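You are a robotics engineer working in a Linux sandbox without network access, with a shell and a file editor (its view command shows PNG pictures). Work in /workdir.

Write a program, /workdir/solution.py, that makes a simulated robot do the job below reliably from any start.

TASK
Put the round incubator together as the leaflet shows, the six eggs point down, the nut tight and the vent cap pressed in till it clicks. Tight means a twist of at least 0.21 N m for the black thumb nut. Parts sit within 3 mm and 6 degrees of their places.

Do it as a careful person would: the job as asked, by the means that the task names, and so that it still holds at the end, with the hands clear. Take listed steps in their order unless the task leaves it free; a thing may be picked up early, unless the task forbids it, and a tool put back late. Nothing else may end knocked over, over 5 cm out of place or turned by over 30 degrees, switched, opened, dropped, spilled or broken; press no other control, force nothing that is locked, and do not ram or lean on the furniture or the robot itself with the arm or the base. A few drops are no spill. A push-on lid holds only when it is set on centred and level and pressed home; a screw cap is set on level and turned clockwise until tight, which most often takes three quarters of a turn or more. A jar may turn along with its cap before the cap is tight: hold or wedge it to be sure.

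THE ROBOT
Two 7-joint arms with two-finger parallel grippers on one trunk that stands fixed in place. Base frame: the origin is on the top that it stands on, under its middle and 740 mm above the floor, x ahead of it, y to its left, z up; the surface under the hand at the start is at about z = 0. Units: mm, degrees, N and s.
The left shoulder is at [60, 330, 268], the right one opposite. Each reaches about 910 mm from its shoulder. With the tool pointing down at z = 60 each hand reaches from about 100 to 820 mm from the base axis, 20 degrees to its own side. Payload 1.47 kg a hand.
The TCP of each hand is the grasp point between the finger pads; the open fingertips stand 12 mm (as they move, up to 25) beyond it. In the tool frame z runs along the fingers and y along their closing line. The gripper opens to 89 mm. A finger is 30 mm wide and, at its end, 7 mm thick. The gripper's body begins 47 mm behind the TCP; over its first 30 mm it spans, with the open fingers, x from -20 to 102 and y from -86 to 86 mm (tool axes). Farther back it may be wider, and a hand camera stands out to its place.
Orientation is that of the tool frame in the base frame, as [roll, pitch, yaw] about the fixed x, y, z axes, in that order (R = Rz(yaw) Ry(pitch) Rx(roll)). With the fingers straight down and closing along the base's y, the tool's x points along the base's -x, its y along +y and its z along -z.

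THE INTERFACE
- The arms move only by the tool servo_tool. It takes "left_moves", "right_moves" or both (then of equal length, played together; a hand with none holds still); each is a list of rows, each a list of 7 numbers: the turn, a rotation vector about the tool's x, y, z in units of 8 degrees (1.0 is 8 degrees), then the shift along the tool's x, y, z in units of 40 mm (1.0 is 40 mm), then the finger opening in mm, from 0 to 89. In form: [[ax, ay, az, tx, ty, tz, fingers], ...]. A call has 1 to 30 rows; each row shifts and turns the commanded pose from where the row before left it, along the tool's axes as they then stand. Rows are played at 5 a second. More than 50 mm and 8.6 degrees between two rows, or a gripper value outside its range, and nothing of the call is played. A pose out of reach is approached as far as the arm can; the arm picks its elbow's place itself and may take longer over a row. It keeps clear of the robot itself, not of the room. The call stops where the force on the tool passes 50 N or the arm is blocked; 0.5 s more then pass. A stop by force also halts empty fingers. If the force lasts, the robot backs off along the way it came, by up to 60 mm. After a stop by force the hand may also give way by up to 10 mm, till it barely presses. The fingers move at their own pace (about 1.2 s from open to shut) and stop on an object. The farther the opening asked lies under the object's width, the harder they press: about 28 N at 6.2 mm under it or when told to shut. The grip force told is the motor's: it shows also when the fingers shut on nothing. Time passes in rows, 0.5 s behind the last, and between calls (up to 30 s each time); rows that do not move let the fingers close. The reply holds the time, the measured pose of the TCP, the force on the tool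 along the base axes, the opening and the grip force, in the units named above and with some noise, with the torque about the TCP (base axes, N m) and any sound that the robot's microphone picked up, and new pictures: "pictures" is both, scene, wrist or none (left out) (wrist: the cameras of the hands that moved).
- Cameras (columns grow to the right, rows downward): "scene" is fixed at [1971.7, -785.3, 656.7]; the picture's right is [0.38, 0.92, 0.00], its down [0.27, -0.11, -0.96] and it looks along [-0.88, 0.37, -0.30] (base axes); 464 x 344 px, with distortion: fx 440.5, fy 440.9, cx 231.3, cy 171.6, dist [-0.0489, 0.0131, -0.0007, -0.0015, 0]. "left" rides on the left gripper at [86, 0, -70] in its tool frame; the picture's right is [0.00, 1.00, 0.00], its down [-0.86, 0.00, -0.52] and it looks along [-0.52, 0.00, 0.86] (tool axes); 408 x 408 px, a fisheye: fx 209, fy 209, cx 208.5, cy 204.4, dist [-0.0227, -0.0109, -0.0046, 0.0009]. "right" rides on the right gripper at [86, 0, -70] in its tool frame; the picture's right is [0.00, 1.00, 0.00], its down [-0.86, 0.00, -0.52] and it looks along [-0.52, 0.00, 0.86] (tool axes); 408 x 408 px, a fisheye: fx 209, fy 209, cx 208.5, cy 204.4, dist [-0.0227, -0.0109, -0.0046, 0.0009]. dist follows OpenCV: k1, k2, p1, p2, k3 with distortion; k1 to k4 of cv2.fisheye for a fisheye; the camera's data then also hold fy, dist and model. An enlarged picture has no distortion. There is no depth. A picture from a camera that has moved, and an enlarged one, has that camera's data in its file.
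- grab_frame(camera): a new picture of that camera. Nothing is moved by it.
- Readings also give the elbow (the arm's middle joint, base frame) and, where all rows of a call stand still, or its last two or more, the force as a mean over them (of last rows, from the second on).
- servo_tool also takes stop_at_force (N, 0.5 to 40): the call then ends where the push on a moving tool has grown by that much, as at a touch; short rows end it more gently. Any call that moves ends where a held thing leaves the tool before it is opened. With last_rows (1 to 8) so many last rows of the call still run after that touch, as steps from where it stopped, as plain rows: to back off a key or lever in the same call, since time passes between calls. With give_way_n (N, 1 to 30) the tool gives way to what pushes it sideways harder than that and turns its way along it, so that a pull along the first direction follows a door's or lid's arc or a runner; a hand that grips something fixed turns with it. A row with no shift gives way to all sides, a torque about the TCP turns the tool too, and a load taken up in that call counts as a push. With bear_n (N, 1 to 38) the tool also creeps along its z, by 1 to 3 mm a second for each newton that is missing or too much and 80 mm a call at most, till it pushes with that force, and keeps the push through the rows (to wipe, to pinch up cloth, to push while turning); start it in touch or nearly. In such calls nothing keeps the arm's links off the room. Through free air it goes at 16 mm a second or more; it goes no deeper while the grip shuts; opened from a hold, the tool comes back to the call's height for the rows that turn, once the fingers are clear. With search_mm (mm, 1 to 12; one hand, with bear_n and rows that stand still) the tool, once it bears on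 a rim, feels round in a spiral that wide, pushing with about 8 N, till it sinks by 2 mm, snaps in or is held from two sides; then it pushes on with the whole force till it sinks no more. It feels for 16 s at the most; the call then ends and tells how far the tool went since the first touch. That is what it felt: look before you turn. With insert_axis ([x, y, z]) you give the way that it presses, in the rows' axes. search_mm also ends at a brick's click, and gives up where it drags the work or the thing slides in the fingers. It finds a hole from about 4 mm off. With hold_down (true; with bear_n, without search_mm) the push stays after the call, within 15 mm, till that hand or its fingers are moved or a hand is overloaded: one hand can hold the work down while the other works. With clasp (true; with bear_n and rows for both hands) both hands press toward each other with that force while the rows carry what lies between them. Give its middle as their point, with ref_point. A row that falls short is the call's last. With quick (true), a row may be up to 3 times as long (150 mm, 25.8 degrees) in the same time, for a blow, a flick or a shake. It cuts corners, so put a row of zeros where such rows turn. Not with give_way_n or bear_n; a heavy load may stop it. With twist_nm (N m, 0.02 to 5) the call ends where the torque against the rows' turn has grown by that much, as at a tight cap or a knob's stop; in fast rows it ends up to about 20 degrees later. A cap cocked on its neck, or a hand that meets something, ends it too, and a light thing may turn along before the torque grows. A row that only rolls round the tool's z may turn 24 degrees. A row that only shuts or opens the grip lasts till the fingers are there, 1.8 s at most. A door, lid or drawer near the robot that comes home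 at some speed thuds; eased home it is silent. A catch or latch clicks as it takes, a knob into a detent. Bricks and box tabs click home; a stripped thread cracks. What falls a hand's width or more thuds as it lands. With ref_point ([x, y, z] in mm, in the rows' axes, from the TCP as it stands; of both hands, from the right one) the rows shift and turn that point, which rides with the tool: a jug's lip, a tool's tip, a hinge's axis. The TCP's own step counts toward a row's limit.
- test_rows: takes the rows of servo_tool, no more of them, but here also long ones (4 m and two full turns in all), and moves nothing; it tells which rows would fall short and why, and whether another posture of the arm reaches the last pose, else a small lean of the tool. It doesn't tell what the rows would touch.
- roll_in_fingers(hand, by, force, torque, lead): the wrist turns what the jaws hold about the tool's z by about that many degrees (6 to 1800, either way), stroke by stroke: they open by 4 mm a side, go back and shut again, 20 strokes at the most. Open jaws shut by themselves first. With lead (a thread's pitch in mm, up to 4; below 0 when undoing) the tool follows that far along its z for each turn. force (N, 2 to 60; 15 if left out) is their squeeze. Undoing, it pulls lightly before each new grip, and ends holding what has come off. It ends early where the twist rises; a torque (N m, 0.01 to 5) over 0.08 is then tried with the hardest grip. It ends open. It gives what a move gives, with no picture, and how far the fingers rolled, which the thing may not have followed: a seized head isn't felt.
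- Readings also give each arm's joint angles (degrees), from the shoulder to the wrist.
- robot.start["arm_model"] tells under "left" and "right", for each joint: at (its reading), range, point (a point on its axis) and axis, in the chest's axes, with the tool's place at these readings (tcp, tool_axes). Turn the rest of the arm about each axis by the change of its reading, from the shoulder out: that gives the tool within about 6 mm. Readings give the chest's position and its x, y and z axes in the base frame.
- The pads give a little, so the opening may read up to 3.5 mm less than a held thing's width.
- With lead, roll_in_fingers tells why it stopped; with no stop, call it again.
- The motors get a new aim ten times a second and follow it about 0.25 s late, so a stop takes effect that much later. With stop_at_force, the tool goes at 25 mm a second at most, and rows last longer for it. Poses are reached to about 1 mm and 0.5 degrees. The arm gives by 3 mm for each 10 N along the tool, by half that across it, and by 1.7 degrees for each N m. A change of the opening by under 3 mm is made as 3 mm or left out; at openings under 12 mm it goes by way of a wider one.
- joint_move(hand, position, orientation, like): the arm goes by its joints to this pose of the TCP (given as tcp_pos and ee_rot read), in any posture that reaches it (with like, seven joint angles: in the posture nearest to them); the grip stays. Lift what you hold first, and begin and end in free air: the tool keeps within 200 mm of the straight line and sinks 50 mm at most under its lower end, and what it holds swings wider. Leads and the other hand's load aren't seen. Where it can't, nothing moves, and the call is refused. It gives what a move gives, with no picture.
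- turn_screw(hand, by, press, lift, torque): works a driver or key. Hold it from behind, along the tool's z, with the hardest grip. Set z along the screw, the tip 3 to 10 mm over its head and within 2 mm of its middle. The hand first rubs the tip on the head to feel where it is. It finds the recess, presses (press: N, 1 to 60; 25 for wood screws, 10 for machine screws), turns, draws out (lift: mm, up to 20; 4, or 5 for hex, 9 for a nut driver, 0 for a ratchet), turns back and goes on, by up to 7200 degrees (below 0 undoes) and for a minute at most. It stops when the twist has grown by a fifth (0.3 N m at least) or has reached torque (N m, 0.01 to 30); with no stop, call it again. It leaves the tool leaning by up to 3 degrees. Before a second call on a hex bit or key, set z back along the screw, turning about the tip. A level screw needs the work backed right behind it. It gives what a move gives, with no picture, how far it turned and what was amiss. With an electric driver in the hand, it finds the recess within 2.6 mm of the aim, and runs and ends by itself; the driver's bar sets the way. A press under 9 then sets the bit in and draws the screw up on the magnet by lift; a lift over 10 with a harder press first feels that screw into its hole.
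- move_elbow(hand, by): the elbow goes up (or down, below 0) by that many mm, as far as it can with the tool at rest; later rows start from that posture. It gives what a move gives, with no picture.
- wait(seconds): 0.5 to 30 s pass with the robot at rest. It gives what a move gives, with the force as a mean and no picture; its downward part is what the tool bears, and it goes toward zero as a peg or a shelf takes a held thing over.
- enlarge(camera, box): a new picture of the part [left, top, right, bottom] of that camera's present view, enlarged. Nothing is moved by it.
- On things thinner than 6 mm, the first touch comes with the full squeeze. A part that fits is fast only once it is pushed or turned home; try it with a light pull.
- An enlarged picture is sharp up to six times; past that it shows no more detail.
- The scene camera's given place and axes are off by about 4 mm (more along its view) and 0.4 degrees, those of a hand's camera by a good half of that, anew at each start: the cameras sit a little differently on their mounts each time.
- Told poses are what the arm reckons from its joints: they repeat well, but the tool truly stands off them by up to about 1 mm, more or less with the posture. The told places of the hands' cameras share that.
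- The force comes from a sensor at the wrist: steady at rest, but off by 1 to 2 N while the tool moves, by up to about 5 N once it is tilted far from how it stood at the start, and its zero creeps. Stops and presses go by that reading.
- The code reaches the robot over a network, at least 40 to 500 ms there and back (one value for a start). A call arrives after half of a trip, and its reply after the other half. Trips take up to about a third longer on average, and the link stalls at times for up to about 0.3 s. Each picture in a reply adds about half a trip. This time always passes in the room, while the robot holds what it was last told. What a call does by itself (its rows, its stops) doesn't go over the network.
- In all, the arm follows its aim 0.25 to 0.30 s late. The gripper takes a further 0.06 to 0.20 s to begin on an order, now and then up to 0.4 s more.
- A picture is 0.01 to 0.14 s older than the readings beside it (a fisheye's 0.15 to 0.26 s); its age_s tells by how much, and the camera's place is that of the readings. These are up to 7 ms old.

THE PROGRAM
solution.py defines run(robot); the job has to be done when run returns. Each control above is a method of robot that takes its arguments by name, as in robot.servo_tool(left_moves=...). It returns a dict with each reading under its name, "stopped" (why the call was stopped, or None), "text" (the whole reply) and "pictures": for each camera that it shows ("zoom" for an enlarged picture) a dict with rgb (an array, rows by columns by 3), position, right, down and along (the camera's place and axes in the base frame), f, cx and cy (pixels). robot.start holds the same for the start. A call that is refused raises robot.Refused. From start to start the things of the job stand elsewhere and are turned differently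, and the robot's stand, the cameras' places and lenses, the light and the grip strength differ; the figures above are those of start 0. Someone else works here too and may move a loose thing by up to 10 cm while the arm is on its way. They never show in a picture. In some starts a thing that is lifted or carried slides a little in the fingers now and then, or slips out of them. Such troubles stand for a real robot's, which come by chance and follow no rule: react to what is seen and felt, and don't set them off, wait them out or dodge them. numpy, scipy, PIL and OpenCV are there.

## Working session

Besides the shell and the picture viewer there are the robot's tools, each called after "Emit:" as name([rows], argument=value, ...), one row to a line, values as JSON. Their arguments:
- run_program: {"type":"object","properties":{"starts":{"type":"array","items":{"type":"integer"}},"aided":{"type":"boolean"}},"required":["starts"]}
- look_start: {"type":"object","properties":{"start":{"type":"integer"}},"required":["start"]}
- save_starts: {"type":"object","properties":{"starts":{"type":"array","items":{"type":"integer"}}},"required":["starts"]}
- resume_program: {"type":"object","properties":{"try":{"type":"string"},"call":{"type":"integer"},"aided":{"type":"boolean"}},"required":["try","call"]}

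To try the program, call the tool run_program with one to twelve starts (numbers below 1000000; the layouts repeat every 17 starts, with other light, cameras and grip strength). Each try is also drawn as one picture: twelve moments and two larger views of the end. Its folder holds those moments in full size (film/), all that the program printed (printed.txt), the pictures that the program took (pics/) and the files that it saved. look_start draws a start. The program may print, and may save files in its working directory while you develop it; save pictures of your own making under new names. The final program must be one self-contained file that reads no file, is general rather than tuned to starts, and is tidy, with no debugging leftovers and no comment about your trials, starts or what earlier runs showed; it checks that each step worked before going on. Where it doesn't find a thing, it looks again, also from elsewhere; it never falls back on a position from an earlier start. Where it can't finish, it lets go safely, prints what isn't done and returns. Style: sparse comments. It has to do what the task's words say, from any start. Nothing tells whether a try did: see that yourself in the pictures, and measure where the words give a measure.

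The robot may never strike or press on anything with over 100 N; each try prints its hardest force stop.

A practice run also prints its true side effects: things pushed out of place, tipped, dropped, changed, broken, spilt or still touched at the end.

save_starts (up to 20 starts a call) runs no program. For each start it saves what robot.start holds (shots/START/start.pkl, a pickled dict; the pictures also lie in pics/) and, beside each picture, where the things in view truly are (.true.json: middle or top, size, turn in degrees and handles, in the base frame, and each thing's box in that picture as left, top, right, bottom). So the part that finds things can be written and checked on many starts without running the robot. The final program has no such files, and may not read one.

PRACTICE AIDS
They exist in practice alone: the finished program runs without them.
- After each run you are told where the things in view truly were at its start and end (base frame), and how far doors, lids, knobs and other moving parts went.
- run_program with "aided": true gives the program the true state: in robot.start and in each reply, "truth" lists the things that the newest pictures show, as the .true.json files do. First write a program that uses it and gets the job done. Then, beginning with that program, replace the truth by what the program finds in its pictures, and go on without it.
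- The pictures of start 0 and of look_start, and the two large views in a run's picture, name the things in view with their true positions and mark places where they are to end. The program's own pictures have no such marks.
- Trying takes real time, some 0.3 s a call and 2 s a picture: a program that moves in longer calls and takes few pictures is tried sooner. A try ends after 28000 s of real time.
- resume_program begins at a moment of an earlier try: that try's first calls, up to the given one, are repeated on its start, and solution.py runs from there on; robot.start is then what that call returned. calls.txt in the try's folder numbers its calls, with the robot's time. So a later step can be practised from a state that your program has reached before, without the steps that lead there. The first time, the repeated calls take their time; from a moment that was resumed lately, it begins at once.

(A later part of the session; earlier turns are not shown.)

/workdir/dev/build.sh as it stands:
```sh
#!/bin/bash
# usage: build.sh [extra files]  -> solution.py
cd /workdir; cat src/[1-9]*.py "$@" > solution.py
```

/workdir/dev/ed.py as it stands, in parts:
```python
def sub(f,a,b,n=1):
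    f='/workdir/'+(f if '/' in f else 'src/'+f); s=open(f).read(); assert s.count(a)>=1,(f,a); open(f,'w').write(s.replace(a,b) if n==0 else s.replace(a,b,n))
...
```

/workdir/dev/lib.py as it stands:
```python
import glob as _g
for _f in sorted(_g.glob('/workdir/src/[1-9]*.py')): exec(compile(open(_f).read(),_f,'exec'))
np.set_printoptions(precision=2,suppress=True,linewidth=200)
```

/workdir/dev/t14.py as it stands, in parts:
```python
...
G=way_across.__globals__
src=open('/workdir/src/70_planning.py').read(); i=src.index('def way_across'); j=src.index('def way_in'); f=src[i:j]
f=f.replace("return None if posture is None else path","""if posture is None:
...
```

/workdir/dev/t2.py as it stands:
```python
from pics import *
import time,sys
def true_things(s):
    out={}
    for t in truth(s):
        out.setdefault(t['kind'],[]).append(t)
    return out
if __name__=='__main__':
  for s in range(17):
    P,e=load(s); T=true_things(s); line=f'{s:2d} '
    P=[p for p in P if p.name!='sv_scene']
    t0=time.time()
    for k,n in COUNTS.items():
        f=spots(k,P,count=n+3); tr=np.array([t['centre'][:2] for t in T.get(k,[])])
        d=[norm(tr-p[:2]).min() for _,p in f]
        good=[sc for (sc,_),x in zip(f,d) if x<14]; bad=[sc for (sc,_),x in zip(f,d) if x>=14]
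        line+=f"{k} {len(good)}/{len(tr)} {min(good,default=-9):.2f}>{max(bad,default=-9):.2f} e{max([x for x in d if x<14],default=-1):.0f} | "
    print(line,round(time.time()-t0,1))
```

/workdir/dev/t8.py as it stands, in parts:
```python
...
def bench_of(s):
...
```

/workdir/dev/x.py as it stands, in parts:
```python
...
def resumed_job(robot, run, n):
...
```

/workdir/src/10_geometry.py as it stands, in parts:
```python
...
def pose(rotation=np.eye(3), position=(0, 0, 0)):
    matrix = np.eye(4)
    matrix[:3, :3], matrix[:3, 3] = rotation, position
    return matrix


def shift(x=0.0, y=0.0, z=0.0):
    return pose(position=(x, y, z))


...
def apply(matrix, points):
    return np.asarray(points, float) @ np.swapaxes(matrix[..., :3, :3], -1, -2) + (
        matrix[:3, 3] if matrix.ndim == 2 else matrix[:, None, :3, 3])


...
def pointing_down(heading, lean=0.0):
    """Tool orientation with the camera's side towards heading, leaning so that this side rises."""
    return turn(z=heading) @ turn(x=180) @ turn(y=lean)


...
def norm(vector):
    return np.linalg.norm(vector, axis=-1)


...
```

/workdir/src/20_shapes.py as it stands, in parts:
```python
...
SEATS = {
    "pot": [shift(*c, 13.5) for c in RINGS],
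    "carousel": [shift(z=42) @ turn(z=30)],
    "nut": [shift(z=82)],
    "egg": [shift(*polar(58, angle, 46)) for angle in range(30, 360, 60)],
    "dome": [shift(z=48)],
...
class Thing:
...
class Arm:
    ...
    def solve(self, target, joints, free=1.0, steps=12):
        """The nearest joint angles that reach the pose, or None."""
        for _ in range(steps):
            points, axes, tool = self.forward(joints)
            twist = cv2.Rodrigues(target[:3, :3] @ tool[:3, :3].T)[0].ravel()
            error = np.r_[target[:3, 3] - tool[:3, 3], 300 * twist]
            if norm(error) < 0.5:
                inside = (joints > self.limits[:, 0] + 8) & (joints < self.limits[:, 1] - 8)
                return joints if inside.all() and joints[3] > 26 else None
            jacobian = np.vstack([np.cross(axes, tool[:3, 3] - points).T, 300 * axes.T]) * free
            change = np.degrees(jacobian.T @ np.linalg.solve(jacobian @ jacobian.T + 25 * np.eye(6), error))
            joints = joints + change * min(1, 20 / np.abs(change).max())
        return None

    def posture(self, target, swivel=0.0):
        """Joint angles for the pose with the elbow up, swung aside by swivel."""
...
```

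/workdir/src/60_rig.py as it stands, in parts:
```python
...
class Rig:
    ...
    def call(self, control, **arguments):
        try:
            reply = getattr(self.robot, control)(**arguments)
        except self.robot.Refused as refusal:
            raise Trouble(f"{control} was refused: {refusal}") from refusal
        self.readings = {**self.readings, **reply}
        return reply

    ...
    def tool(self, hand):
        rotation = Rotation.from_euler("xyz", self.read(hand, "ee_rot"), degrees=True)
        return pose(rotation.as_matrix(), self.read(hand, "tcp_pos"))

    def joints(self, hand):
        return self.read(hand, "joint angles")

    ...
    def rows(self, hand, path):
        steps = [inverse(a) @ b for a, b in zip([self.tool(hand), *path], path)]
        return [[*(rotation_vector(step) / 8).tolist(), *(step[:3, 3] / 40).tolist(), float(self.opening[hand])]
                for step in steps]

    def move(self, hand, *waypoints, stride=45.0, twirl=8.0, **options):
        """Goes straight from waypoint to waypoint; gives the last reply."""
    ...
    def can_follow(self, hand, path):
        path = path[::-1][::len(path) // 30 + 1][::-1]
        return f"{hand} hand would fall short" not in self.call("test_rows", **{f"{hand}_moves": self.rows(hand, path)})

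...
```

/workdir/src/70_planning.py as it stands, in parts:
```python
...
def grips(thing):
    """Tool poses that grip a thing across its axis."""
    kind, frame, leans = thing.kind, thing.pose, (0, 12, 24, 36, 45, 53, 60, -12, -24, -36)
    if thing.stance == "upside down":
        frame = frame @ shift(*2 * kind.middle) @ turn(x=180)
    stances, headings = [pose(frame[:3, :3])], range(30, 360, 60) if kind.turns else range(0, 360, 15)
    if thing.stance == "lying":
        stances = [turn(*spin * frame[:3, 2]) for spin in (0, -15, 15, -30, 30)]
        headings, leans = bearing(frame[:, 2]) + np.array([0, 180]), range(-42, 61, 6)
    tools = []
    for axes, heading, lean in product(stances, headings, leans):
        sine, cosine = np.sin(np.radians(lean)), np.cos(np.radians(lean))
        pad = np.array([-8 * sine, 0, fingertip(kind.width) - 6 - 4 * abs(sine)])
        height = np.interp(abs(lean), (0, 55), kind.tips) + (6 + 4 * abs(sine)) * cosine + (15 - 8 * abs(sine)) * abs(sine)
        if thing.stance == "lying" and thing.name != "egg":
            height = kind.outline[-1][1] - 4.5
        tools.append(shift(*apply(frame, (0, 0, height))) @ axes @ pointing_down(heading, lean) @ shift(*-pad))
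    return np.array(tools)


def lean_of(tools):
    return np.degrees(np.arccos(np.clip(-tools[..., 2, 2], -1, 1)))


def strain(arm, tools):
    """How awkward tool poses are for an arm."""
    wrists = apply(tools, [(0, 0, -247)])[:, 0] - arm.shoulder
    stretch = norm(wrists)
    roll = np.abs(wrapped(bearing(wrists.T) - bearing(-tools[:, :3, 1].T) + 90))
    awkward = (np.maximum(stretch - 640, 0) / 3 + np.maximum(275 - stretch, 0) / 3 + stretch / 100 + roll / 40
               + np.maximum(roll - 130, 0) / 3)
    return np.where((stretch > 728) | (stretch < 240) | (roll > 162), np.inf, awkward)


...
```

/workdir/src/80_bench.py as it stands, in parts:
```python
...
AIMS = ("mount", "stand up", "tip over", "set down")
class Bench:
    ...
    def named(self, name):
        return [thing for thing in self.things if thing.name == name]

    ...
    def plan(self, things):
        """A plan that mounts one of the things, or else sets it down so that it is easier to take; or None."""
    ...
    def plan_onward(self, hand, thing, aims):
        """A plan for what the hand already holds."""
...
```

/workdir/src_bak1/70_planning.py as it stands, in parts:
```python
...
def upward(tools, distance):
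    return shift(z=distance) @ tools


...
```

```bash
cd /workdir; sed -n 1,4p runs/054_start171/log.txt | cut -c1-260; grep -E "calibrate" runs/054_start17*/log.txt | cut -c1-220; sed -n 120,141p runs/054_start171/log.txt | cut -c1-220; sed -n 243,266p runs/054_start171/log.txt | cut -c1-220;  sed -n 336,440p runs/054_start171/log.txt | grep -v "find_again\|find_on_table" | cut -c1-200 | tail -50
```

```text
  47.5 #41 stock [('base', [474.0, 42.0], 0), ('carousel', [795.0, -36.0], 0), ('dome', [277.0, -34.0], 0), ('holder', [243.0, 133.0], 0), ('pot', [606.0, -36.0], 0), ('pot', [617.0, 111.0], 0), ('pot', [687.0, 176.0], 0), ('cap', [812.0, 129.0], 0), ('nut', [
  75.0 #54 calibrate right [0.76 0.76 0.76] [ 1.2  -0.98 -1.73 -0.3  -0.19  0.21] [475.3  39.3   0. ] tilt 0.0 yaw 89.9
  96.5 #69 calibrate left [0.79 0.79 0.39] [  1.3    1.17 -10.61   0.02   0.12  -0.03] [471.6  41.6   0. ] tilt 0.0 yaw 89.7
  96.5 #69 refined [('base', [472.0, 42.0], 0), ('carousel', [798.0, -37.0], 0), ('dome', [277.0, -35.0], 0), ('holder', [243.0, 133.0], 0), ('pot', [608.0, -38.0], 0), ('pot', [618.0, 109.0], 0), ('pot', [685.0, 175.0], 0), ('cap', [808.0, 128.0], 0), ('nut',
runs/054_start170/log.txt:  68.1 #54 calibrate right [0.71 0.71 0.71] [ 0.23 -0.59 -2.42  0.13 -0.02 -0.16] [419.8 -46.2   0. ] tilt 0.0 yaw -89.7
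runs/054_start170/log.txt:  87.9 #69 calibrate left [0.73 0.73 0.73] [-1.48  0.47 -2.45 -0.   -0.15 -0.02] [421.6 -44.7   0. ] tilt 0.0 yaw -90.2
runs/054_start171/log.txt:  75.0 #54 calibrate right [0.76 0.76 0.76] [ 1.2  -0.98 -1.73 -0.3  -0.19  0.21] [475.3  39.3   0. ] tilt 0.0 yaw 89.9
runs/054_start171/log.txt:  96.5 #69 calibrate left [0.79 0.79 0.39] [  1.3    1.17 -10.61   0.02   0.12  -0.03] [471.6  41.6   0. ] tilt 0.0 yaw 89.7
runs/054_start172/log.txt:  82.8 #56 calibrate right [0.79 0.79 0.79] [ 0.15  0.57  2.14 -0.03  0.02 -0.05] [480.2  43.8   0. ] tilt 0.0 yaw 90.0
runs/054_start172/log.txt: 106.0 #71 calibrate left [0.8 0.8 0.8] [-1.04  2.65  1.48 -0.02  0.02 -0.09] [480.4  45.5   0. ] tilt 0.0 yaw 89.9
runs/054_start173/log.txt:  82.5 #54 calibrate right [0.75 0.75 0.75] [-2.44  1.91  1.87  0.13  0.1  -0.08] [430.7  45.    0. ] tilt 0.0 yaw 90.0
runs/054_start173/log.txt: 106.3 #69 calibrate left [0.74 0.74 0.74] [-0.84 -1.43  1.28  0.11 -0.02  0.02] [429.9  46.    0. ] tilt 0.0 yaw 90.1
runs/054_start174/log.txt:  69.1 #54 calibrate right [0.77 0.77 0.77] [ 1.3  -1.23 -2.48  0.04 -0.04 -0.02] [429.5  44.6   0. ] tilt 0.0 yaw 90.2
runs/054_start174/log.txt:  89.1 #69 calibrate left [0.8 0.8 0.8] [ 0.73 -0.06 -1.06 -0.03 -0.05 -0.03] [431.4  45.1   0. ] tilt 0.0 yaw 90.3
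 771.1 #375 PLAN egg left [311.5 157.7   0. ] tilt 0.0 yaw 0.0 lean 0 heading -30 -> [444.2  91.5  46. ] tilt 0.0 yaw -0.8 final
 785.9 #381   examine 1 egg 0.8 [310.5 163.5   4.5] tilt 12.3 yaw -0.8 moved [-1.01  5.81  4.52]
 785.9 #381   take False 59.6 0.1
 785.9 #381 PLAN egg left [310.5 163.5   4.5] tilt 12.3 yaw -0.8 lean 12 heading -46 -> [444.2  91.5  46. ] tilt 0.0 yaw 14.2 final
 789.0 #384   examine 1 egg 0.8 [309.4 161.3   4.3] tilt 8.0 yaw -0.5 moved [-1.12 -2.14 -0.19]
 793.5 #387   measure egg [0.75 0.75] [310.4 160.9   4.3] tilt 8.0 yaw -0.5 moved [ 1.   -0.41  0.  ]
 795.9 #388   take True 40.8 20.3
 798.8 #389       truth hatching egg [370.0, 153.0, 64.0] tilt 15 yaw -174.0
 798.8 #390   hold [0.49 0.52 0.6 ] [-0.73 -0.37  0.09 -0.   -0.04  0.  ] width 40.8
 803.6 #391       truth hatching egg [447.0, 91.0, 106.0] tilt 8 yaw -170.0
 803.6 #392   hold [0.59 0.42 0.5 ] [-1.4  -0.84  0.    0.   -0.23  0.  ] width 40.8
 803.6 #393   measure carousel [0.87 0.87] [471.8  41.1  42. ] tilt 0.0 yaw 59.3 moved [-0.79  0.17  0.  ]
 807.1 #395       truth hatching egg [446.0, 89.0, 91.0] tilt 8 yaw -170.0
 812.7 #399     servo_tool {'stop_at_force': 3} stopped: stopped in row 8 (left hand): touch heard: None
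 812.7 #399       truth hatching egg [446.0, 90.0, 74.0] tilt 8 yaw -170.0
 812.7 #399   lower [-0.79  0.54 -1.5 ] [-0.1 -0.6  0.7]
 815.3 #402   measure egg [0.92 0.91] [442.4  94.2  46.2] tilt 6.5 yaw 14.4 moved [-0.15  2.01  0.18]
 815.3 #402 !! mount the egg is not where it was expected
 835.9 #418   any_way egg 0.57 from [445.77  91.08  87.48] middle [445.26  91.44  81.12] [449.3  96.  107.9] tilt 167.2 yaw -1.4
 835.9 #418   book egg False
 835.9 #418   find_on_base egg True [449.3  96.  107.9] tilt 167.2 yaw -1.4
 835.9 #418   find_again egg [449.3  96.  107.9] tilt 167.2 yaw -1.4
1105.0 #587 PLAN egg left [449.3  96.  107.9] tilt 167.2 yaw -1.4 lean 24 heading -150 -> [513.5 307.1  21.1] tilt 90.0 yaw 75.0 relay
1115.9 #593   examine 1 egg 0.54 [447.9  93.2 105.2] tilt 169.9 yaw -1.5 moved [-1.4  -2.75 -2.74]
1126.7 #605   examine 4 egg 0.78 [445.5  89.1 106. ] tilt 175.6 yaw -1.3 moved [-2.41 -4.15  0.83]
1126.7 #605   take False 88.8 0.0
1126.7 #605 PLAN egg left [445.5  89.1 106. ] tilt 175.6 yaw -1.3 lean 49 heading -61 -> [433.7 276.2  21.1] tilt 90.0 yaw 30.0 relay
1136.5 #610   examine 5 egg 0.68 [445.2  88.8 106.1] tilt 175.4 yaw -1.4 moved [-0.27 -0.32  0.07]
1140.9 #613   measure egg [0.96 0.96] [445.1  90.6 106.1] tilt 175.4 yaw -1.4 moved [-0.15  1.78  0.  ]
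1143.3 #614   take True 40.8 20.0
1148.1 #615       truth hatching egg [419.0, 306.0, 52.0] tilt 93 yaw -150.0
1148.1 #616   hold [0.71 0.48 0.89] [ 0.81 -0.62  2.93  0.    9.91 -0.  ] width 40.8
1148.1 #616   ONWARD [443.5 313.4  25.9] tilt 100.0 yaw 114.0 relay
1152.3 #617       truth hatching egg [417.0, 298.0, 52.0] tilt 93 yaw -60.0
1152.3 #618   hold [0.8] [ 0.16 -0.77 -0.12  0.   -0.    0.  ] width 40.8
1155.8 #620       truth hatching egg [417.0, 296.0, 27.0] tilt 93 yaw -60.0
1160.7 #624     servo_tool {'stop_at_force': 3} stopped: stopped in row 5 (left hand): touch heard: None
1160.7 #624       truth hatching egg [417.0, 297.0, 21.0] tilt 93 yaw -60.0
1160.7 #624   lower [ 0.    0.44 -0.45] [ 2.3 -0.2  0.6]
1161.8 #625       truth hatching egg [414.0, 296.0, 21.0] tilt 85 yaw -62.0
1163.1 #626 PLAN egg left [443.5 313.9  25.9] tilt 100.0 yaw 114.0 lean 61 heading 32 -> [440. 320.   0.] tilt 0.0 yaw 165.0 relay
1167.3 #629   examine 1 egg 0.75 [386.3 281.2  19.4] tilt 86.4 yaw 118.9 moved [-57.2  -32.66  -6.51]
1191.1 #646   examine 4 egg 0.45 [388.2 283.4  17.9] tilt 83.4 yaw 116.2 moved [ 1.88  2.18 -1.43]
1191.1 #646 !! take the egg is not where it was expected
1199.5 #650   examine 1 egg 0.84 [387.1 282.9  18.1] tilt 83.8 yaw -55.6 moved [-26.76 -18.91  18.15]
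1199.5 #650   find_on_table egg True [387.1 282.9  18.1] tilt 83.8 yaw -55.6
1825.7 #1056   examine 1 egg 0.84 [388.9 284.3  18.3] tilt 84.2 yaw -59.0 moved [2.23 1.22 0.18]
1847.0 #1072   examine 4 egg 0.6 [388.4 283.9  18.8] tilt 85.1 yaw -59.2 moved [-0.54 -0.48  0.45]
1847.0 #1072   take False 88.8 0.1
1847.0 #1072 PLAN egg left [388.4 283.9  18.8] tilt 85.1 yaw -59.2 lean 44 heading 29 -> [460. 320.   0.] tilt 0.0 yaw -30.0 relay
1853.1 #1075   examine 5 egg 0.51 [388.4 283.8  18.9] tilt 85.4 yaw -59.1 moved [ 0.01 -0.04  0.1 ]
1859.8 #1078   measure egg [0.78 0.78] [390.1 285.5  18.9] tilt 85.4 yaw -59.1 moved [1.72 1.68 0.  ]
1861.8 #1079   take True 41.2 19.9
1865.4 #1080       truth hatching egg [463.0, 321.0, 61.0] tilt 1 yaw -66.0
1865.4 #1081   hold [0.9] [ 0.23 -1.36  0.21 -0.   -0.07  0.  ] width 41.2
1868.9 #1083       truth hatching egg [463.0, 319.0, 31.0] tilt 2 yaw -65.0
1873.6 #1087     servo_tool {'stop_at_force': 3} stopped: stopped in row 4 (left hand): touch heard: None
1873.6 #1087       truth hatching egg [463.0, 320.0, 27.0] tilt 0 yaw -66.0
1873.6 #1087   lower [-0.26 -0.11  1.38] [-0.2  0.2 -1.3]
1876.0 #1089 PLAN egg left [459.7 319.9   0. ] tilt 0.0 yaw -30.0 lean 0 heading 0 -> [447.2  89.7  46. ] tilt 0.0 yaw -15.5 final
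1879.0 #1092   examine 1 egg 0.91 [460.5 321.9   0. ] tilt 0.0 yaw -30.0 moved [0.77 1.98 0.  ]
1883.4 #1095   measure egg [0.9 0.9] [460.2 321.9   0. ] tilt 0.0 yaw -30.0 moved [-0.31 -0.01  0.  ]
1885.7 #1096       truth hatching egg [463.0, 322.0, 28.0] tilt 2 yaw -66.0
1885.7 #1096   take True 41.6 20.2
1889.1 #1097       truth hatching egg [402.0, 164.0, 68.0] tilt 2 yaw -61.0
1889.1 #1098   hold [0.81] [ 0.18 -1.34 -0.01 -0.   -0.07 -0.  ] width 41.6
1892.4 #1099       truth hatching egg [448.0, 89.0, 111.0] tilt 2 yaw -51.0
1892.4 #1100   hold [0.87] [ 0.39 -0.01  0.    0.    0.04 -0.  ] width 41.6
1892.4 #1101   measure carousel [0.22 0.75] [471.6  40.9  42. ] tilt 0.0 yaw 59.3 moved [-4.13  1.71  0.  ]
1894.2 #1102       truth hatching egg [445.0, 91.0, 111.0] tilt 2 yaw -51.0
1896.1 #1103       truth hatching egg [445.0, 90.0, 89.0] tilt 1 yaw -51.0
1901.6 #1107     servo_tool {'stop_at_force': 3} stopped: stopped in row 8 (left hand): touch heard: None
1901.6 #1107       truth hatching egg [503.0, -10.0, 73.0] tilt 0 yaw -142.0
1901.6 #1107       truth hatching egg [445.0, 90.0, 74.0] tilt 2 yaw -51.0
1901.6 #1107   lower [ 0.39  0.11 -0.19] [ 0.4 -0.5  0.2]
1904.0 #1110   measure egg [0.92 0.92] [443.   90.7  46. ] tilt 1.2 yaw -15.7 moved [-0.55 -0.89  0.01]
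1904.0 #1110 PLAN dome left [277.3 -34.8   0. ] tilt 0.0 yaw 0.0 lean 0 heading -60 -> [471.6  40.9  48. ] tilt 0.0 yaw 14.3 final
1913.4 #1115   examine 1 dome 0.9 [275.  -33.9   0. ] tilt 0.0 yaw 0.0 moved [-2.32  0.86  0.  ]
1917.7 #1118   measure dome [0.86 0.86] [275.  -33.7  -0. ] tilt 0.0 yaw 0.0 moved [-0.06  0.22 -0.  ]
1919.3 #1119   take True 48.0 16.5
1923.7 #1120       truth clear dome [475.0, 39.0, 167.0] tilt 0 yaw -136.0
1923.7 #1121   hold [0.85] [ 0.09 -0.62  0.    0.   -0.17 -0.  ] width 48.0
1923.7 #1122   measure carousel [0.73 0.73] [471.6  41.5  42. ] tilt 0.0 yaw 59.3 moved [0.03 0.58 0.  ]
1925.5 #1123       truth clear dome [473.0, 41.0, 168.0] tilt 0 yaw -136.0
1929.0 #1124       truth clear dome [473.0, 40.0, 108.0] tilt 0 yaw -136.0
1934.4 #1128     servo_tool {'stop_at_force': 4.5} stopped: stopped in row 7 (left hand): touch heard: None
1934.4 #1128       truth clear dome [474.0, 40.0, 96.0] tilt 0 yaw -137.0
1934.4 #1128   lower [ 0.6  -0.35 -0.2 ] [ 0.7 -0.2 -2. ]
1936.8 #1131   measure dome [0.93 0.93] [471.6  41.2  48. ] tilt 0.5 yaw 14.3 moved [-0.68  0.1   0.  ]
1936.8 #1131 PLAN cap left [807.3 127.9   0. ] tilt 0.0 yaw 0.0 lean 24 heading -15 -> [471.6  41.5 135. ] tilt 0.0 yaw -15.7 final
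1945.5 #1136   examine 1 cap 0.96 [805.4 127.4   0. ] tilt 0.0 yaw 0.0 moved [-1.93 -0.45  0.  ]
1949.9 #1139   measure cap [0.92 0.92] [805.5 127.8  -0. ] tilt 0.0 yaw 0.0 moved [ 0.14  0.35 -0.  ]
1952.1 #1140   take True 39.6 19.8
1957.8 #1141       truth vent cap [474.0, 40.0, 176.0] tilt 0 yaw -16.0
1957.8 #1142   hold [0.37 0.84 0.84] [-0.32 -1.36  1.93 -0.   -8.53  0.  ] width 39.6
1957.8 #1143   measure dome [0.74 0.74] [471.3  41.6  48. ] tilt 0.0 yaw 14.3 moved [-0.89  0.45  0.  ]
```

```bash
cd /workdir; cat > dev/e22.py <<'E'

def run(robot):
    job=resumed_job(robot,'054_start170',463); rig=job.rig; hand='right'
    rig.opening[hand]=34
    print('joints',rig.joints(hand), rig.arms[hand].limits.T)
    print(rig.tool(hand))
    cap=job.bench.named('cap')[0]
    t=rig.tool(hand)
    for d in [(0,0,7),(0,0,15),(0,0,30),(0,10,10),(10,10,10),(20,20,20),(30,0,15),(0,30,15)]:
        r=rig.call('test_rows',right_moves=rig.rows(hand,[shift(*d)@t]))
        print(d, r['text'][:400] if isinstance(r,dict) else r)
    p=job.bench.plan_onward(hand,cap,AIMS[1:])
    print(np.array([q[:3,3] for q in p.path]))
    print(rig.can_follow(hand,p.path))
    r=rig.move(hand,*p.path,stride=30); print(r['text'][:900])
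E
dev/build.sh dev/x.py dev/e22.py; sed -n 1,200p runs/054_start170/log.txt | grep -n "test" | head
```

```text
(no output)
```

Emit:
resume_program(try="054_start170", call=463, aided=true)

```text
start 170: the program ran to its end; ended at 857 s after 10 calls; force stops 0; side effects: ri vent is still touched; picture: runs/055_start170/film.png
truly, at the start (base frame, mm): round incubator base middle [420.0, -53.0, 46.0], turned 0.0 degrees; water pot middle [429.0, 99.0, 13.0], turned -82.0 degrees; water pot middle [416.0, -295.0, 13.0], turned 166.0 degrees; water pot middle [52.0, 111.0, 13.0], turned 13.0 degrees; egg carousel middle [181.0, -25.0, 17.0], turned -7.0 degrees; hatching egg middle [589.0, -67.0, 31.0], turned 0.0 degrees; hatching egg middle [672.0, -195.0, 27.0], turned 57.0 degrees; hatching egg middle [517.0, -274.0, 27.0], turned -169.0 degrees; hatching egg middle [802.0, -112.0, 27.0], turned -90.0 degrees; hatching egg middle [692.0, -321.0, 27.0], turned 13.0 degrees; hatching egg middle [425.0, -220.0, 27.0], turned -91.0 degrees; clear dome middle [634.0, 80.0, 48.0], turned -1.0 degrees; black thumb nut middle [328.0, -311.0, 9.0], turned 57.0 degrees; vent cap middle [48.0, -239.0, 13.0], turned 148.0 degrees; hatching egg holder middle [655.0, -100.0, 13.0], turned 0.0 degrees; leaflet middle [423.0, 314.0, 133.0], turned 0.0 degrees
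truly, at the end (base frame, mm): round incubator base middle [419.0, -53.0, 46.0], turned 0.0 degrees; water pot middle [375.0, -20.0, 27.0], turned -67.0 degrees; water pot middle [420.0, -98.0, 27.0], turned -118.0 degrees; egg carousel middle [420.0, -45.0, 59.0], turned -59.0 degrees; hatching egg middle [478.0, -44.0, 73.0], turned 1.0 degrees; hatching egg middle [390.0, 5.0, 73.0], turned 120.0 degrees; hatching egg middle [362.0, -45.0, 73.0], turned 162.0 degrees; hatching egg middle [449.0, 6.0, 73.0], turned -149.0 degrees; hatching egg middle [449.0, -94.0, 73.0], turned 29.0 degrees; hatching egg middle [392.0, -95.0, 73.0], turned -74.0 degrees; clear dome middle [421.0, -46.0, 96.0], turned -16.0 degrees; black thumb nut middle [419.0, -45.0, 85.0], turned 77.0 degrees; vent cap middle [48.0, -240.0, 20.0], turned 148.0 degrees; leaflet middle [423.0, 315.0, 133.0], turned 0.0 degrees
joints [ 89.5 -15.4   4.  172.2   3.4  59.2   0.2] [[-175. -116. -175.   -3. -175.  -95. -175.]
 [ 175.  118.  175.  181.  175.  178.  175.]]
[[  -0.     1.     0.    48.5]
 [   0.8    0.    -0.6 -234.5]
 [  -0.6   -0.    -0.8   36. ]
 [   0.     0.     0.     1. ]]
(0, 0, 7) every row is in reach
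(0, 0, 15) right hand would fall short: row 1 (row 1: the arm would meet the robot's body; short by 7.0 mm and 0.0 degrees; no clear posture reaches the last pose from here; it does with the tool turned by [11.0, 9.0, -6.0] degrees about the base axes)
(0, 0, 30) right hand would fall short: row 1 (row 1: the arm would meet the robot's body; short by 22.0 mm and 0.0 degrees; another posture of the arm reaches the last pose)
(0, 10, 10) every row is in reach
(10, 10, 10) every row is in reach
(20, 20, 20) every row is in reach
(30, 0, 15) every row is in reach
(0, 30, 15) every row is in reach
[[  48.5 -234.5   62.6]
 [  63.5 -219.5   62.6]
 [  78.5 -204.5   58.6]
 [  93.5 -204.5   58.6]
 [ 108.5 -204.5   58.6]
 [ 123.5 -204.5   58.6]
 [ 138.5 -204.5   58.6]
 [ 153.5 -204.5   58.6]
 [ 168.5 -204.5   58.6]
 [ 183.5 -204.5   64. ]
 [ 200.6 -194.3   64. ]]
False
t: 856.6
left_tcp_pos: [365.5, 383.6, 400.2]
left_ee_rot: [180.0, -0.1, 10.0]
left_wrist_force: [0.4, 0.2, 0.1]
left_ft_torque: [-0.03, 0.06, 0.0]
left_gripper_width: 88.9
left_grip_force: 0.0
left_joint angles: [-9.4, -30.5, -0.4, 116.7, -0.2, 93.6, 0.3]
left_elbow: [-42.0, 314.1, 547.1]
right_tcp_pos: [48.5, -234.7, 43.4]
right_ee_rot: [-179.9, 36.0, 90.2]
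right_wrist_force: [-0.5, 1.8, -0.8]
right_ft_torque: [-0.27, -0.08, 0.03]
right_gripper_width: 39.3
right_grip_force: 21.3
right_joint angles: [89.5, -17.7, 4.1, 172.1, 3.4, 61.6, 0.2]
right_elbow: [56.2, -369.0, 562.9]
right hand out of reach, approached as far as the arm can: row 1 (row 1: the arm would meet the robot's body; short by 19.0 mm and 0.0 degrees)
right joints allow a turn about the tool's z of: [0.0, 0.0]
chest position: [-0.0, -0.0, 267.8]
chest axes: [[1.0, 0.0, 0.0], [0.0, 1.0, 0.0], [0.0, 0.0, 1.0]]
```

```bash
cd /workdir; cat dev/pics.py | head -30; cat dev/ed.py; cat > dev/t29.py <<'E'
from t8 import *
import sys
name=sys.argv[1]
b=bench_of(0); b.stand=None
base=b.base; b.things=[base]
base.seat=np.eye(4)
if name=='cap':
    for k in ('carousel','dome'): b.things.append(Thing(k,base.pose@SEATS[k][0],SEATS[k][0]))
elif name in('egg','nut'):
    b.things.append(Thing('carousel',base.pose@SEATS['carousel'][0],SEATS['carousel'][0]))
xs=range(0,241,30)
print('     ',*[f'{x:8d}' for x in xs])
for y in list(range(-80,-261,-20))+[-300,-340,-380]:
    line=f'{y:5d} '
    for x in xs:
        if np.hypot(x-60,y+330)<86 or np.hypot(x,y)<70: line+='       . '; continue
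        t=Thing(name,shift(x,y)); b.things.append(t)
        p=b.plan([t]); b.things.remove(t)
        if not p: line+='    FAIL '
        else:
            tool=t.pose@p.grasp
            line+=f"{p.hand[0].upper()}{-np.sign(tool[2,0])*-lean_of(tool):.0f}{'' if p.final else '>'}".rjust(8)+' '
    print(line,flush=True)
E
dev/build.sh; cd dev; time python t29.py cap
```

```text
from lib import *
from data import *
def tool_of(st,h): return pose(Rotation.from_euler('xyz',st[h+'_ee_rot'],degrees=True).as_matrix(),st[h+'_tcp_pos'])
def mkpic(v,eyes,arms):
    st=v['state']; h=v['hand']
    p=Picture(v,eyes[h],np.eye(4) if h=='scene' else tool_of(st,h)); p.name=v['name']
    for g in HANDS:
        p.hide_gripper(tool_of(st,g),st[g+'_gripper_width'])
        p.hide_balls(arms[g].link_balls(np.array(st[g+'_joint angles']))[0 if g!=h else 5:])
        for x,y,_,r,b,t,_ in arms[g].column: p.hide(np.vstack([polar(r,np.arange(0,360,30),z)+(x,y,0) for z in(b,t)]))
    for x,y,_,r,b,t,_ in MAST: p.hide(np.vstack([polar(r,np.arange(0,360,30),z)+(x,y,0) for z in(b,t)]))
    return p
def load(s,pat='sv_*'):
    st=pickle.load(open(RUNS[s]+'/start.pkl','rb')); arms={h:Arm(st['arm_model'][h],st) for h in HANDS}
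    eyes={h:Eye() for h in('left','right','scene')}
    P=[mkpic(v,eyes,arms) for v in views(s,'sv_*')]
    for p in P: p.learn_cast()
    return (P if pat=='sv_*' else [mkpic(v,eyes,arms) for v in views(s,pat)]),eyes
COL=dict(wood=(30,70,120),pale=(220,220,220),black=(255,0,255),blue=(255,80,0),teal=(120,140,0),orange=(0,150,255),red=(0,0,255),egg=(255,255,0))
def labels(p):
    im=np.full(p.image.shape,90,np.uint8)
    for k,c in COL.items(): im[p.share(k)>.5]=c
    im[p.clear==0]=p.image[p.clear==0][:,::-1]*.6
    return im
def grid(ims,cols,size,out):
    ims=[cv2.resize(i,(size,size),interpolation=cv2.INTER_AREA) for i in ims]
    while len(ims)%cols: ims.append(ims[0]*0)
    cv2.imwrite(out,np.vstack([np.hstack(ims[i:i+cols]) for i in range(0,len(ims),cols)]))
def overlay(p,things,k=2):
    im=cv2.resize(p.data['rgb'][...,::-1],None,fx=k,fy=k,interpolation=cv2.INTER_CUBIC)
def sub(f,a,b,n=1):
    f='/workdir/'+(f if '/' in f else 'src/'+f); s=open(f).read(); assert s.count(a)>=1,(f,a); open(f,'w').write(s.replace(a,b) if n==0 else s.replace(a,b,n))
def cut(f,a,b,new):
    f='/workdir/'+(f if '/' in f else 'src/'+f); s=open(f).read(); i=s.index(a); j=s.index(b,i) if b else len(s); open(f,'w').write(s[:i]+new+s[j:])
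             0       30       60       90      120      150      180      210      240
  -80     FAIL     R60>      R24       R0       R0       R0       R0       R0       R0 
 -100      R24      R12     R-12     R-12     R-12       R0       R0       R0       R0 
 -120     R-12     R-12     R-12     R-12     R-12     R-12     R-12       R0       R0 
 -140     R-12     R-24     R-24     R-12     R-12     R-12     R-12     R-12       R0 
 -160     R-24     R-24     R-24     R-24     R-24     R-12     R-12     R-12       R0 
 -180     R-24     R-24     R-24     R-24     R-24     R-24     R-12     R-12     R-12 
 -200     R-24    R-36>    R-36>    R-36>     R-24     R-24     R-24     R-12     R-12 
 -220    R-36>    R-36>    R-36>    R-36>    R-36>     R-24     R-24     R-24     R-12 
 -240    R-36>    R-36>    R-36>    R-36>    R-36>    R-36>     R-24     R-24     R-12 
 -260    R-36>        .        .        .    R-36>    R-36>     R-24     R-24     R-12 
 -300        .        .        .        .        .    R-36>    R-36>     R-24     R-24 
 -340        .        .        .        .        .    R-36>    R-36>     R-24     R-24 
 -380        .        .        .        .        .    R-36>    R-36>     R-24     R-24 
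real	1m54.815s
user	1m39.953s
sys	0m14.415s
```

```bash
cd /workdir; python - <<'E'
import sys; sys.path.insert(0,'dev')
from ed import *
sub('30_world.py','inside.all() and joints[3] > 26 else None','inside.all() and 26 < joints[3] < 171 else None')
sub('70_planning.py','(0, 12, 24, 36, 45, 53, 60, -12, -24, -36)','(0, 12, 24, 36, 45, 53, 60, -12, -24, -36, -42)')
sub('70_planning.py','(stretch < 240)','(stretch < 245)')
E
dev/build.sh; cd dev; (python t29.py cap > /tmp/cap.txt & python t29.py egg > /tmp/egg.txt; wait); cat /tmp/cap.txt /tmp/egg.txt; python - <<'E'
from t8 import *
b=bench_of(0); arm=b.rig.arms['right']
for lean in(-30,-36,-42):
    t=shift(48.5,-234.5,36)@pointing_down(90,lean)
    for dz in(0,26):
        q=upward(t,dz); print(lean,dz,norm(apply(q,(0,0,-247))-arm.shoulder).round(),arm.posture(q))
E
```

```text
             0       30       60       90      120      150      180      210      240
  -80     FAIL     R60>      R24       R0       R0       R0       R0       R0       R0 
 -100      R24      R12     R-12     R-12     R-12       R0       R0       R0       R0 
 -120     R-12     R-12     R-12     R-12     R-12     R-12     R-12       R0       R0 
 -140     R-12     R-24     R-24     R-12     R-12     R-12     R-12     R-12       R0 
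 -160     R-24     R-24     R-24     R-24     R-24     R-12     R-12     R-12       R0 
 -180     R-24     R-24     R-24     R-24     R-24     R-24     R-12     R-12     R-12 
 -200     R-24    R-36>    R-36>    R-36>     R-24     R-24     R-24     R-12     R-12 
 -220    R-36>    R-36>    R-36>    R-36>    R-36>     R-24     R-24     R-24     R-12 
 -240    R-36>    R-36>    R-36>    R-36>    R-36>    R-36>     R-24     R-24     R-12 
 -260    R-36>        .        .        .    R-36>    R-36>     R-24     R-24     R-12 
 -300        .        .        .        .        .    R-36>    R-36>     R-24     R-24 
 -340        .        .        .        .        .    R-36>    R-36>     R-24     R-24 
 -380        .        .        .        .        .    R-36>    R-36>     R-24     R-24 
             0       30       60       90      120      150      180      210      240
  -80     FAIL     R60>      R24       R0       R0       R0       R0       R0       R0 
 -100      R24      R12     R-12     R-12     R-12       R0       R0       R0       R0 
 -120     R-12     R-12     R-12     R-12     R-12     R-12     R-12       R0       R0 
 -140     R-12     R-24     R-24     R-12     R-12     R-12     R-12       R0       R0 
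 -160     R-24     R-24     R-24     R-24     R-24     R-12     R-12     R-12       R0 
 -180     R-24     R-24     R-24     R-24     R-24     R-24     R-12     R-12     R-12 
 -200     R-24    R-36>    R-36>    R-36>     R-24     R-24     R-24     R-12     R-12 
 -220    R-36>    R-36>    R-36>    R-36>    R-36>     R-24     R-24     R-24     R-12 
 -240    R-36>    R-36>    R-36>    R-36>    R-36>    R-36>     R-24     R-24     R-12 
 -260    R-36>        .        .        .    R-36>    R-36>     R-24     R-24     R-12 
 -300        .        .        .        .        .    R-36>    R-36>     R-24     R-24 
 -340        .        .        .        .        .    R-36>    R-36>     R-24     R-24 
 -380        .        .        .        .        .    R-36>    R-36>     R-24     R-24 
-30 0 220.0 None
-30 26 219.0 None
-36 0 243.0 [ 93.06 -15.36   0.   172.11   2.1   59.23   1.4 ]
-36 26 241.0 [ 92.95 -22.91   0.   171.45   1.88  67.44   1.67]
-42 0 265.0 [ 92.81  -7.45   0.   167.36   2.13  62.07   1.09]
-42 26 262.0 [ 92.72 -14.35   0.   167.05   1.95  69.28   1.33]Traceback (most recent call last):
  File "<stdin>", line 3, in <module>
  File "/workdir/dev/ed.py", line 2, in sub
    f='/workdir/'+(f if '/' in f else 'src/'+f); s=open(f).read(); assert s.count(a)>=1,(f,a); open(f,'w').write(s.replace(a,b) if n==0 else s.replace(a,b,n))
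                                                                          ^^^^^^^^^^^^^
AssertionError: ('/workdir/src/30_world.py', 'inside.all() and joints[3] > 26 else None')
```

```bash
cd /workdir; grep -l "class Arm" src/*; python - <<'E'
import sys; sys.path.insert(0,'dev')
from ed import *
sub('20_shapes.py','inside.all() and joints[3] > 26 else None','inside.all() and 26 < joints[3] < 171 else None')
sub('70_planning.py','(0, 12, 24, 36, 45, 53, 60, -12, -24, -36)','(0, 12, 24, 36, 45, 53, 60, -12, -24, -36, -42)')
sub('70_planning.py','(stretch < 240)','(stretch < 248)')
E
dev/build.sh; cd dev; (python t29.py cap > /tmp/cap.txt & python t29.py egg > /tmp/egg.txt; wait); cat /tmp/cap.txt /tmp/egg.txt
```

```text
src/20_shapes.py
             0       30       60       90      120      150      180      210      240
  -80     FAIL     R60>     R45>       R0       R0       R0       R0       R0       R0 
 -100      R24      R12     R-12     R-12     R-12     R-12       R0       R0       R0 
 -120     R-12     R-12     R-12     R-12     R-12     R-12     R-12       R0       R0 
 -140     R-24     R-24     R-24     R-24     R-12     R-12     R-12     R-12       R0 
 -160     R-24     R-24     R-24     R-24     R-24     R-24     R-12     R-12     R-12 
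 -180     R-24     R-24     R-24     R-24     R-24     R-24     R-24     R-12     R-12 
 -200    R-36>    R-36>    R-36>    R-36>    R-36>     R-24     R-24     R-12     R-12 
 -220    R-36>    R-42>    R-42>    R-36>    R-36>    R-36>     R-24     R-24     R-12 
 -240    R-36>    R-42>    R-42>    R-42>    R-42>    R-36>     R-24     R-24     R-12 
 -260    R-42>        .        .        .    R-42>    R-36>    R-36>     R-24     R-24 
 -300        .        .        .        .        .    R-42>    R-36>     R-24     R-24 
 -340        .        .        .        .        .    R-42>    R-36>     R-24     R-24 
 -380        .        .        .        .        .    R-42>    R-36>     R-24     R-24 
             0       30       60       90      120      150      180      210      240
  -80     FAIL     R60>     R45>       R0       R0       R0       R0       R0       R0 
 -100      R24      R12     R-12     R-12     R-12     R-12       R0       R0       R0 
 -120     R-12     R-12     R-12     R-12     R-12     R-12     R-12       R0       R0 
 -140     R-12     R-24     R-24     R-24     R-12     R-12     R-12     R-12       R0 
 -160     R-24     R-24     R-24     R-24     R-24     R-24     R-12     R-12     R-12 
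 -180     R-24     R-24     R-24     R-24     R-24     R-24     R-24     R-12     R-12 
 -200    R-36>    R-42>    R-36>    R-36>    R-36>     R-24     R-24     R-12     R-12 
 -220    R-36>    R-42>    R-42>    R-42>    R-36>    R-36>     R-24     R-24     R-12 
 -240    R-36>    R-42>    R-42>    R-42>    R-42>    R-36>     R-24     R-24     R-12 
 -260    R-42>        .        .        .    R-42>    R-42>     L-24     R-24     R-24 
 -300        .        .        .        .        .    R-42>    R-36>     R-24     R-24 
 -340        .        .        .        .        .    R-42>    R-36>     R-24     R-24 
 -380        .        .        .        .        .    R-42>    R-36>     R-24     R-24 
```

```bash
cd /workdir; cat dev/rp.py; cat dev/a6.py | head -40; grep -E "truth hatching egg \[(41|42|40)[0-9]\.0, (29|30)" runs/054_start171/log.txt | tail -3; ls runs/054_start171/p0*.pkl | sed -n 1,40p | tr '\n' ' '
```

```text
"""replay helpers for runs with dbg logging"""
from pics import *
import re,sys
class Run:
    def __init__(s,d):
        s.d=d if d.startswith('/') else '/workdir/runs/'+d
        s.start=pickle.load(open(s.d+'/start.pkl','rb')); s.arms={h:Arm(s.start['arm_model'][h],s.start) for h in HANDS}
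        s.eyes={h:Eye() for h in('left','right','scene')}; s.log=open(s.d+'/log.txt').read()
        for h,m in re.findall(r'calibrate (\w+) [\d.]+ \[([^\]]*)\]',s.log): s.eyes[h].mount=np.array(m.split(),float)
        s.nums=sorted(int(f[-8:-4]) for f in glob.glob(s.d+'/p[0-9]*.pkl'))
        for n in s.nums[:12]:
            p=s.pic(n)
            if p.wide: p.learn_cast()
    def raw(s,n): return pickle.load(open(f'{s.d}/p{n:04d}.pkl','rb'))
    def pic(s,n):
        v=s.raw(n); st=v['state']; h=v['hand']
        if v.get('dist') is not None: return mkpic(v,s.eyes,s.arms)
        p=Picture(v,s.eyes[h],tool_of(st,h)); p.name=v['name']; p.hide_gripper(tool_of(st,h),st[h+'_gripper_width']); return p
    def truth(s,n,name=None): return [t for t in s.raw(n)['state'].get('truth',[]) if name is None or name in t['name']]
def ctx(R,n):
    c=pickle.load(open(f'{R.d}/c{n:04d}.pkl','rb')); c['things']=[Thing(a,b,s) for a,b,s in c['things']]; return c
def cases(R):
    out=[]
    for f in sorted(glob.glob(R.d+'/c[0-9]*.pkl')):
        n=int(f[-8:-4]); c=ctx(R,n); c['n']=n; out.append(c)
    return out
NAMES={v:k for k,v in SHORT.items()}
def true_thing(R,n,name,near):
    L=[t for t in R.truth(n) if t['name']==NAMES[name]]
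    if not L: return None
    t=min(L,key=lambda t:norm(np.array(t['centre'])-near[:3,3])); c=np.array(t['centre'],float)
    h={'pot':12.5,'egg':27.2,'carousel':17,'nut':9,'dome':47.5,'cap':13,'base':46}[name]
    if name=='base': return Thing(name,shift(*(c[:2]-polar(8,t['yaw']-90)[:2]))@turn(z=t['yaw']-90)),t
    return Thing(name,shift(*c)@turn(z=t['yaw'])@shift(z=-h)),t
def sheet(items,cols=4,size=480,out='/tmp/a.png'):
    ims=[]
    for p,things,label in items:
        im=overlay(p,things); cv2.putText(im,label,(8,30),0,1.0,(0,255,0),2); ims.append(im)
    grid(ims,cols,size,out)
from rp import *
items=[]
def cpic(R,c):
    p=R.pic(c['n']); p.eye=Eye(c['mount'],p.eye.casts); t=min([x for x in c['things'] if x.name==c['name']],key=lambda x:norm(x.pose[:3,3]-c['pose'][:3,3]))
    b=Bench(None); b.things=c['things']; t.pose=c['pose']; p.blockers=b.blockers(t); return p,t
if __name__=='__main__':
  for d,ns in (('020_start0',(101,139,192,200,215,224,246,283,311,320,430,437)),):
    R=Run(d)
    for n in ns:
        if n==101: p=R.pic(102); t=Thing('base',shift(369.2,-61.8)@turn(z=-90.3)); c=dict(name='base',why='cal')
        else: c=ctx(R,n); c['n']=n; p,t=cpic(R,c)
        m=fit(t,[p],freedoms(2,2,1,yaw=1),(3,2,1.5,1,.7))
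        items.append((p,[t],f"{d[-1]} {n} {c['name']} {m:.2f}"))
  sheet(items,4,500)
1155.8 #620       truth hatching egg [417.0, 296.0, 27.0] tilt 93 yaw -60.0
1160.7 #624       truth hatching egg [417.0, 297.0, 21.0] tilt 93 yaw -60.0
1161.8 #625       truth hatching egg [414.0, 296.0, 21.0] tilt 85 yaw -62.0
runs/054_start171/p0007.pkl runs/054_start171/p0010.pkl runs/054_start171/p0013.pkl runs/054_start171/p0016.pkl runs/054_start171/p0019.pkl runs/054_start171/p0022.pkl runs/054_start171/p0026.pkl runs/054_start171/p0029.pkl runs/054_start171/p0032.pkl runs/054_start171/p0035.pkl runs/054_start171/p0038.pkl runs/054_start171/p0041.pkl runs/054_start171/p0045.pkl runs/054_start171/p0046.pkl runs/054_start171/p0049.pkl runs/054_start171/p0050.pkl runs/054_start171/p0053.pkl runs/054_start171/p0054.pkl runs/054_start171/p0060.pkl runs/054_start171/p0061.pkl runs/054_start171/p0064.pkl runs/054_start171/p0065.pkl runs/054_start171/p0068.pkl runs/054_start171/p0069.pkl runs/054_start171/p0086.pkl runs/054_start171/p0089.pkl runs/054_start171/p0092.pkl runs/054_start171/p0095.pkl runs/054_start171/p0098.pkl runs/054_start171/p0101.pkl runs/054_start171/p0105.pkl runs/054_start171/p0108.pkl runs/054_start171/p0111.pkl runs/054_start171/p0114.pkl runs/054_start171/p0117.pkl runs/054_start171/p0120.pkl runs/054_start171/p0124.pkl runs/054_start171/p0127.pkl runs/054_start171/p0130.pkl runs/054_start171/p0131.pkl 
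```

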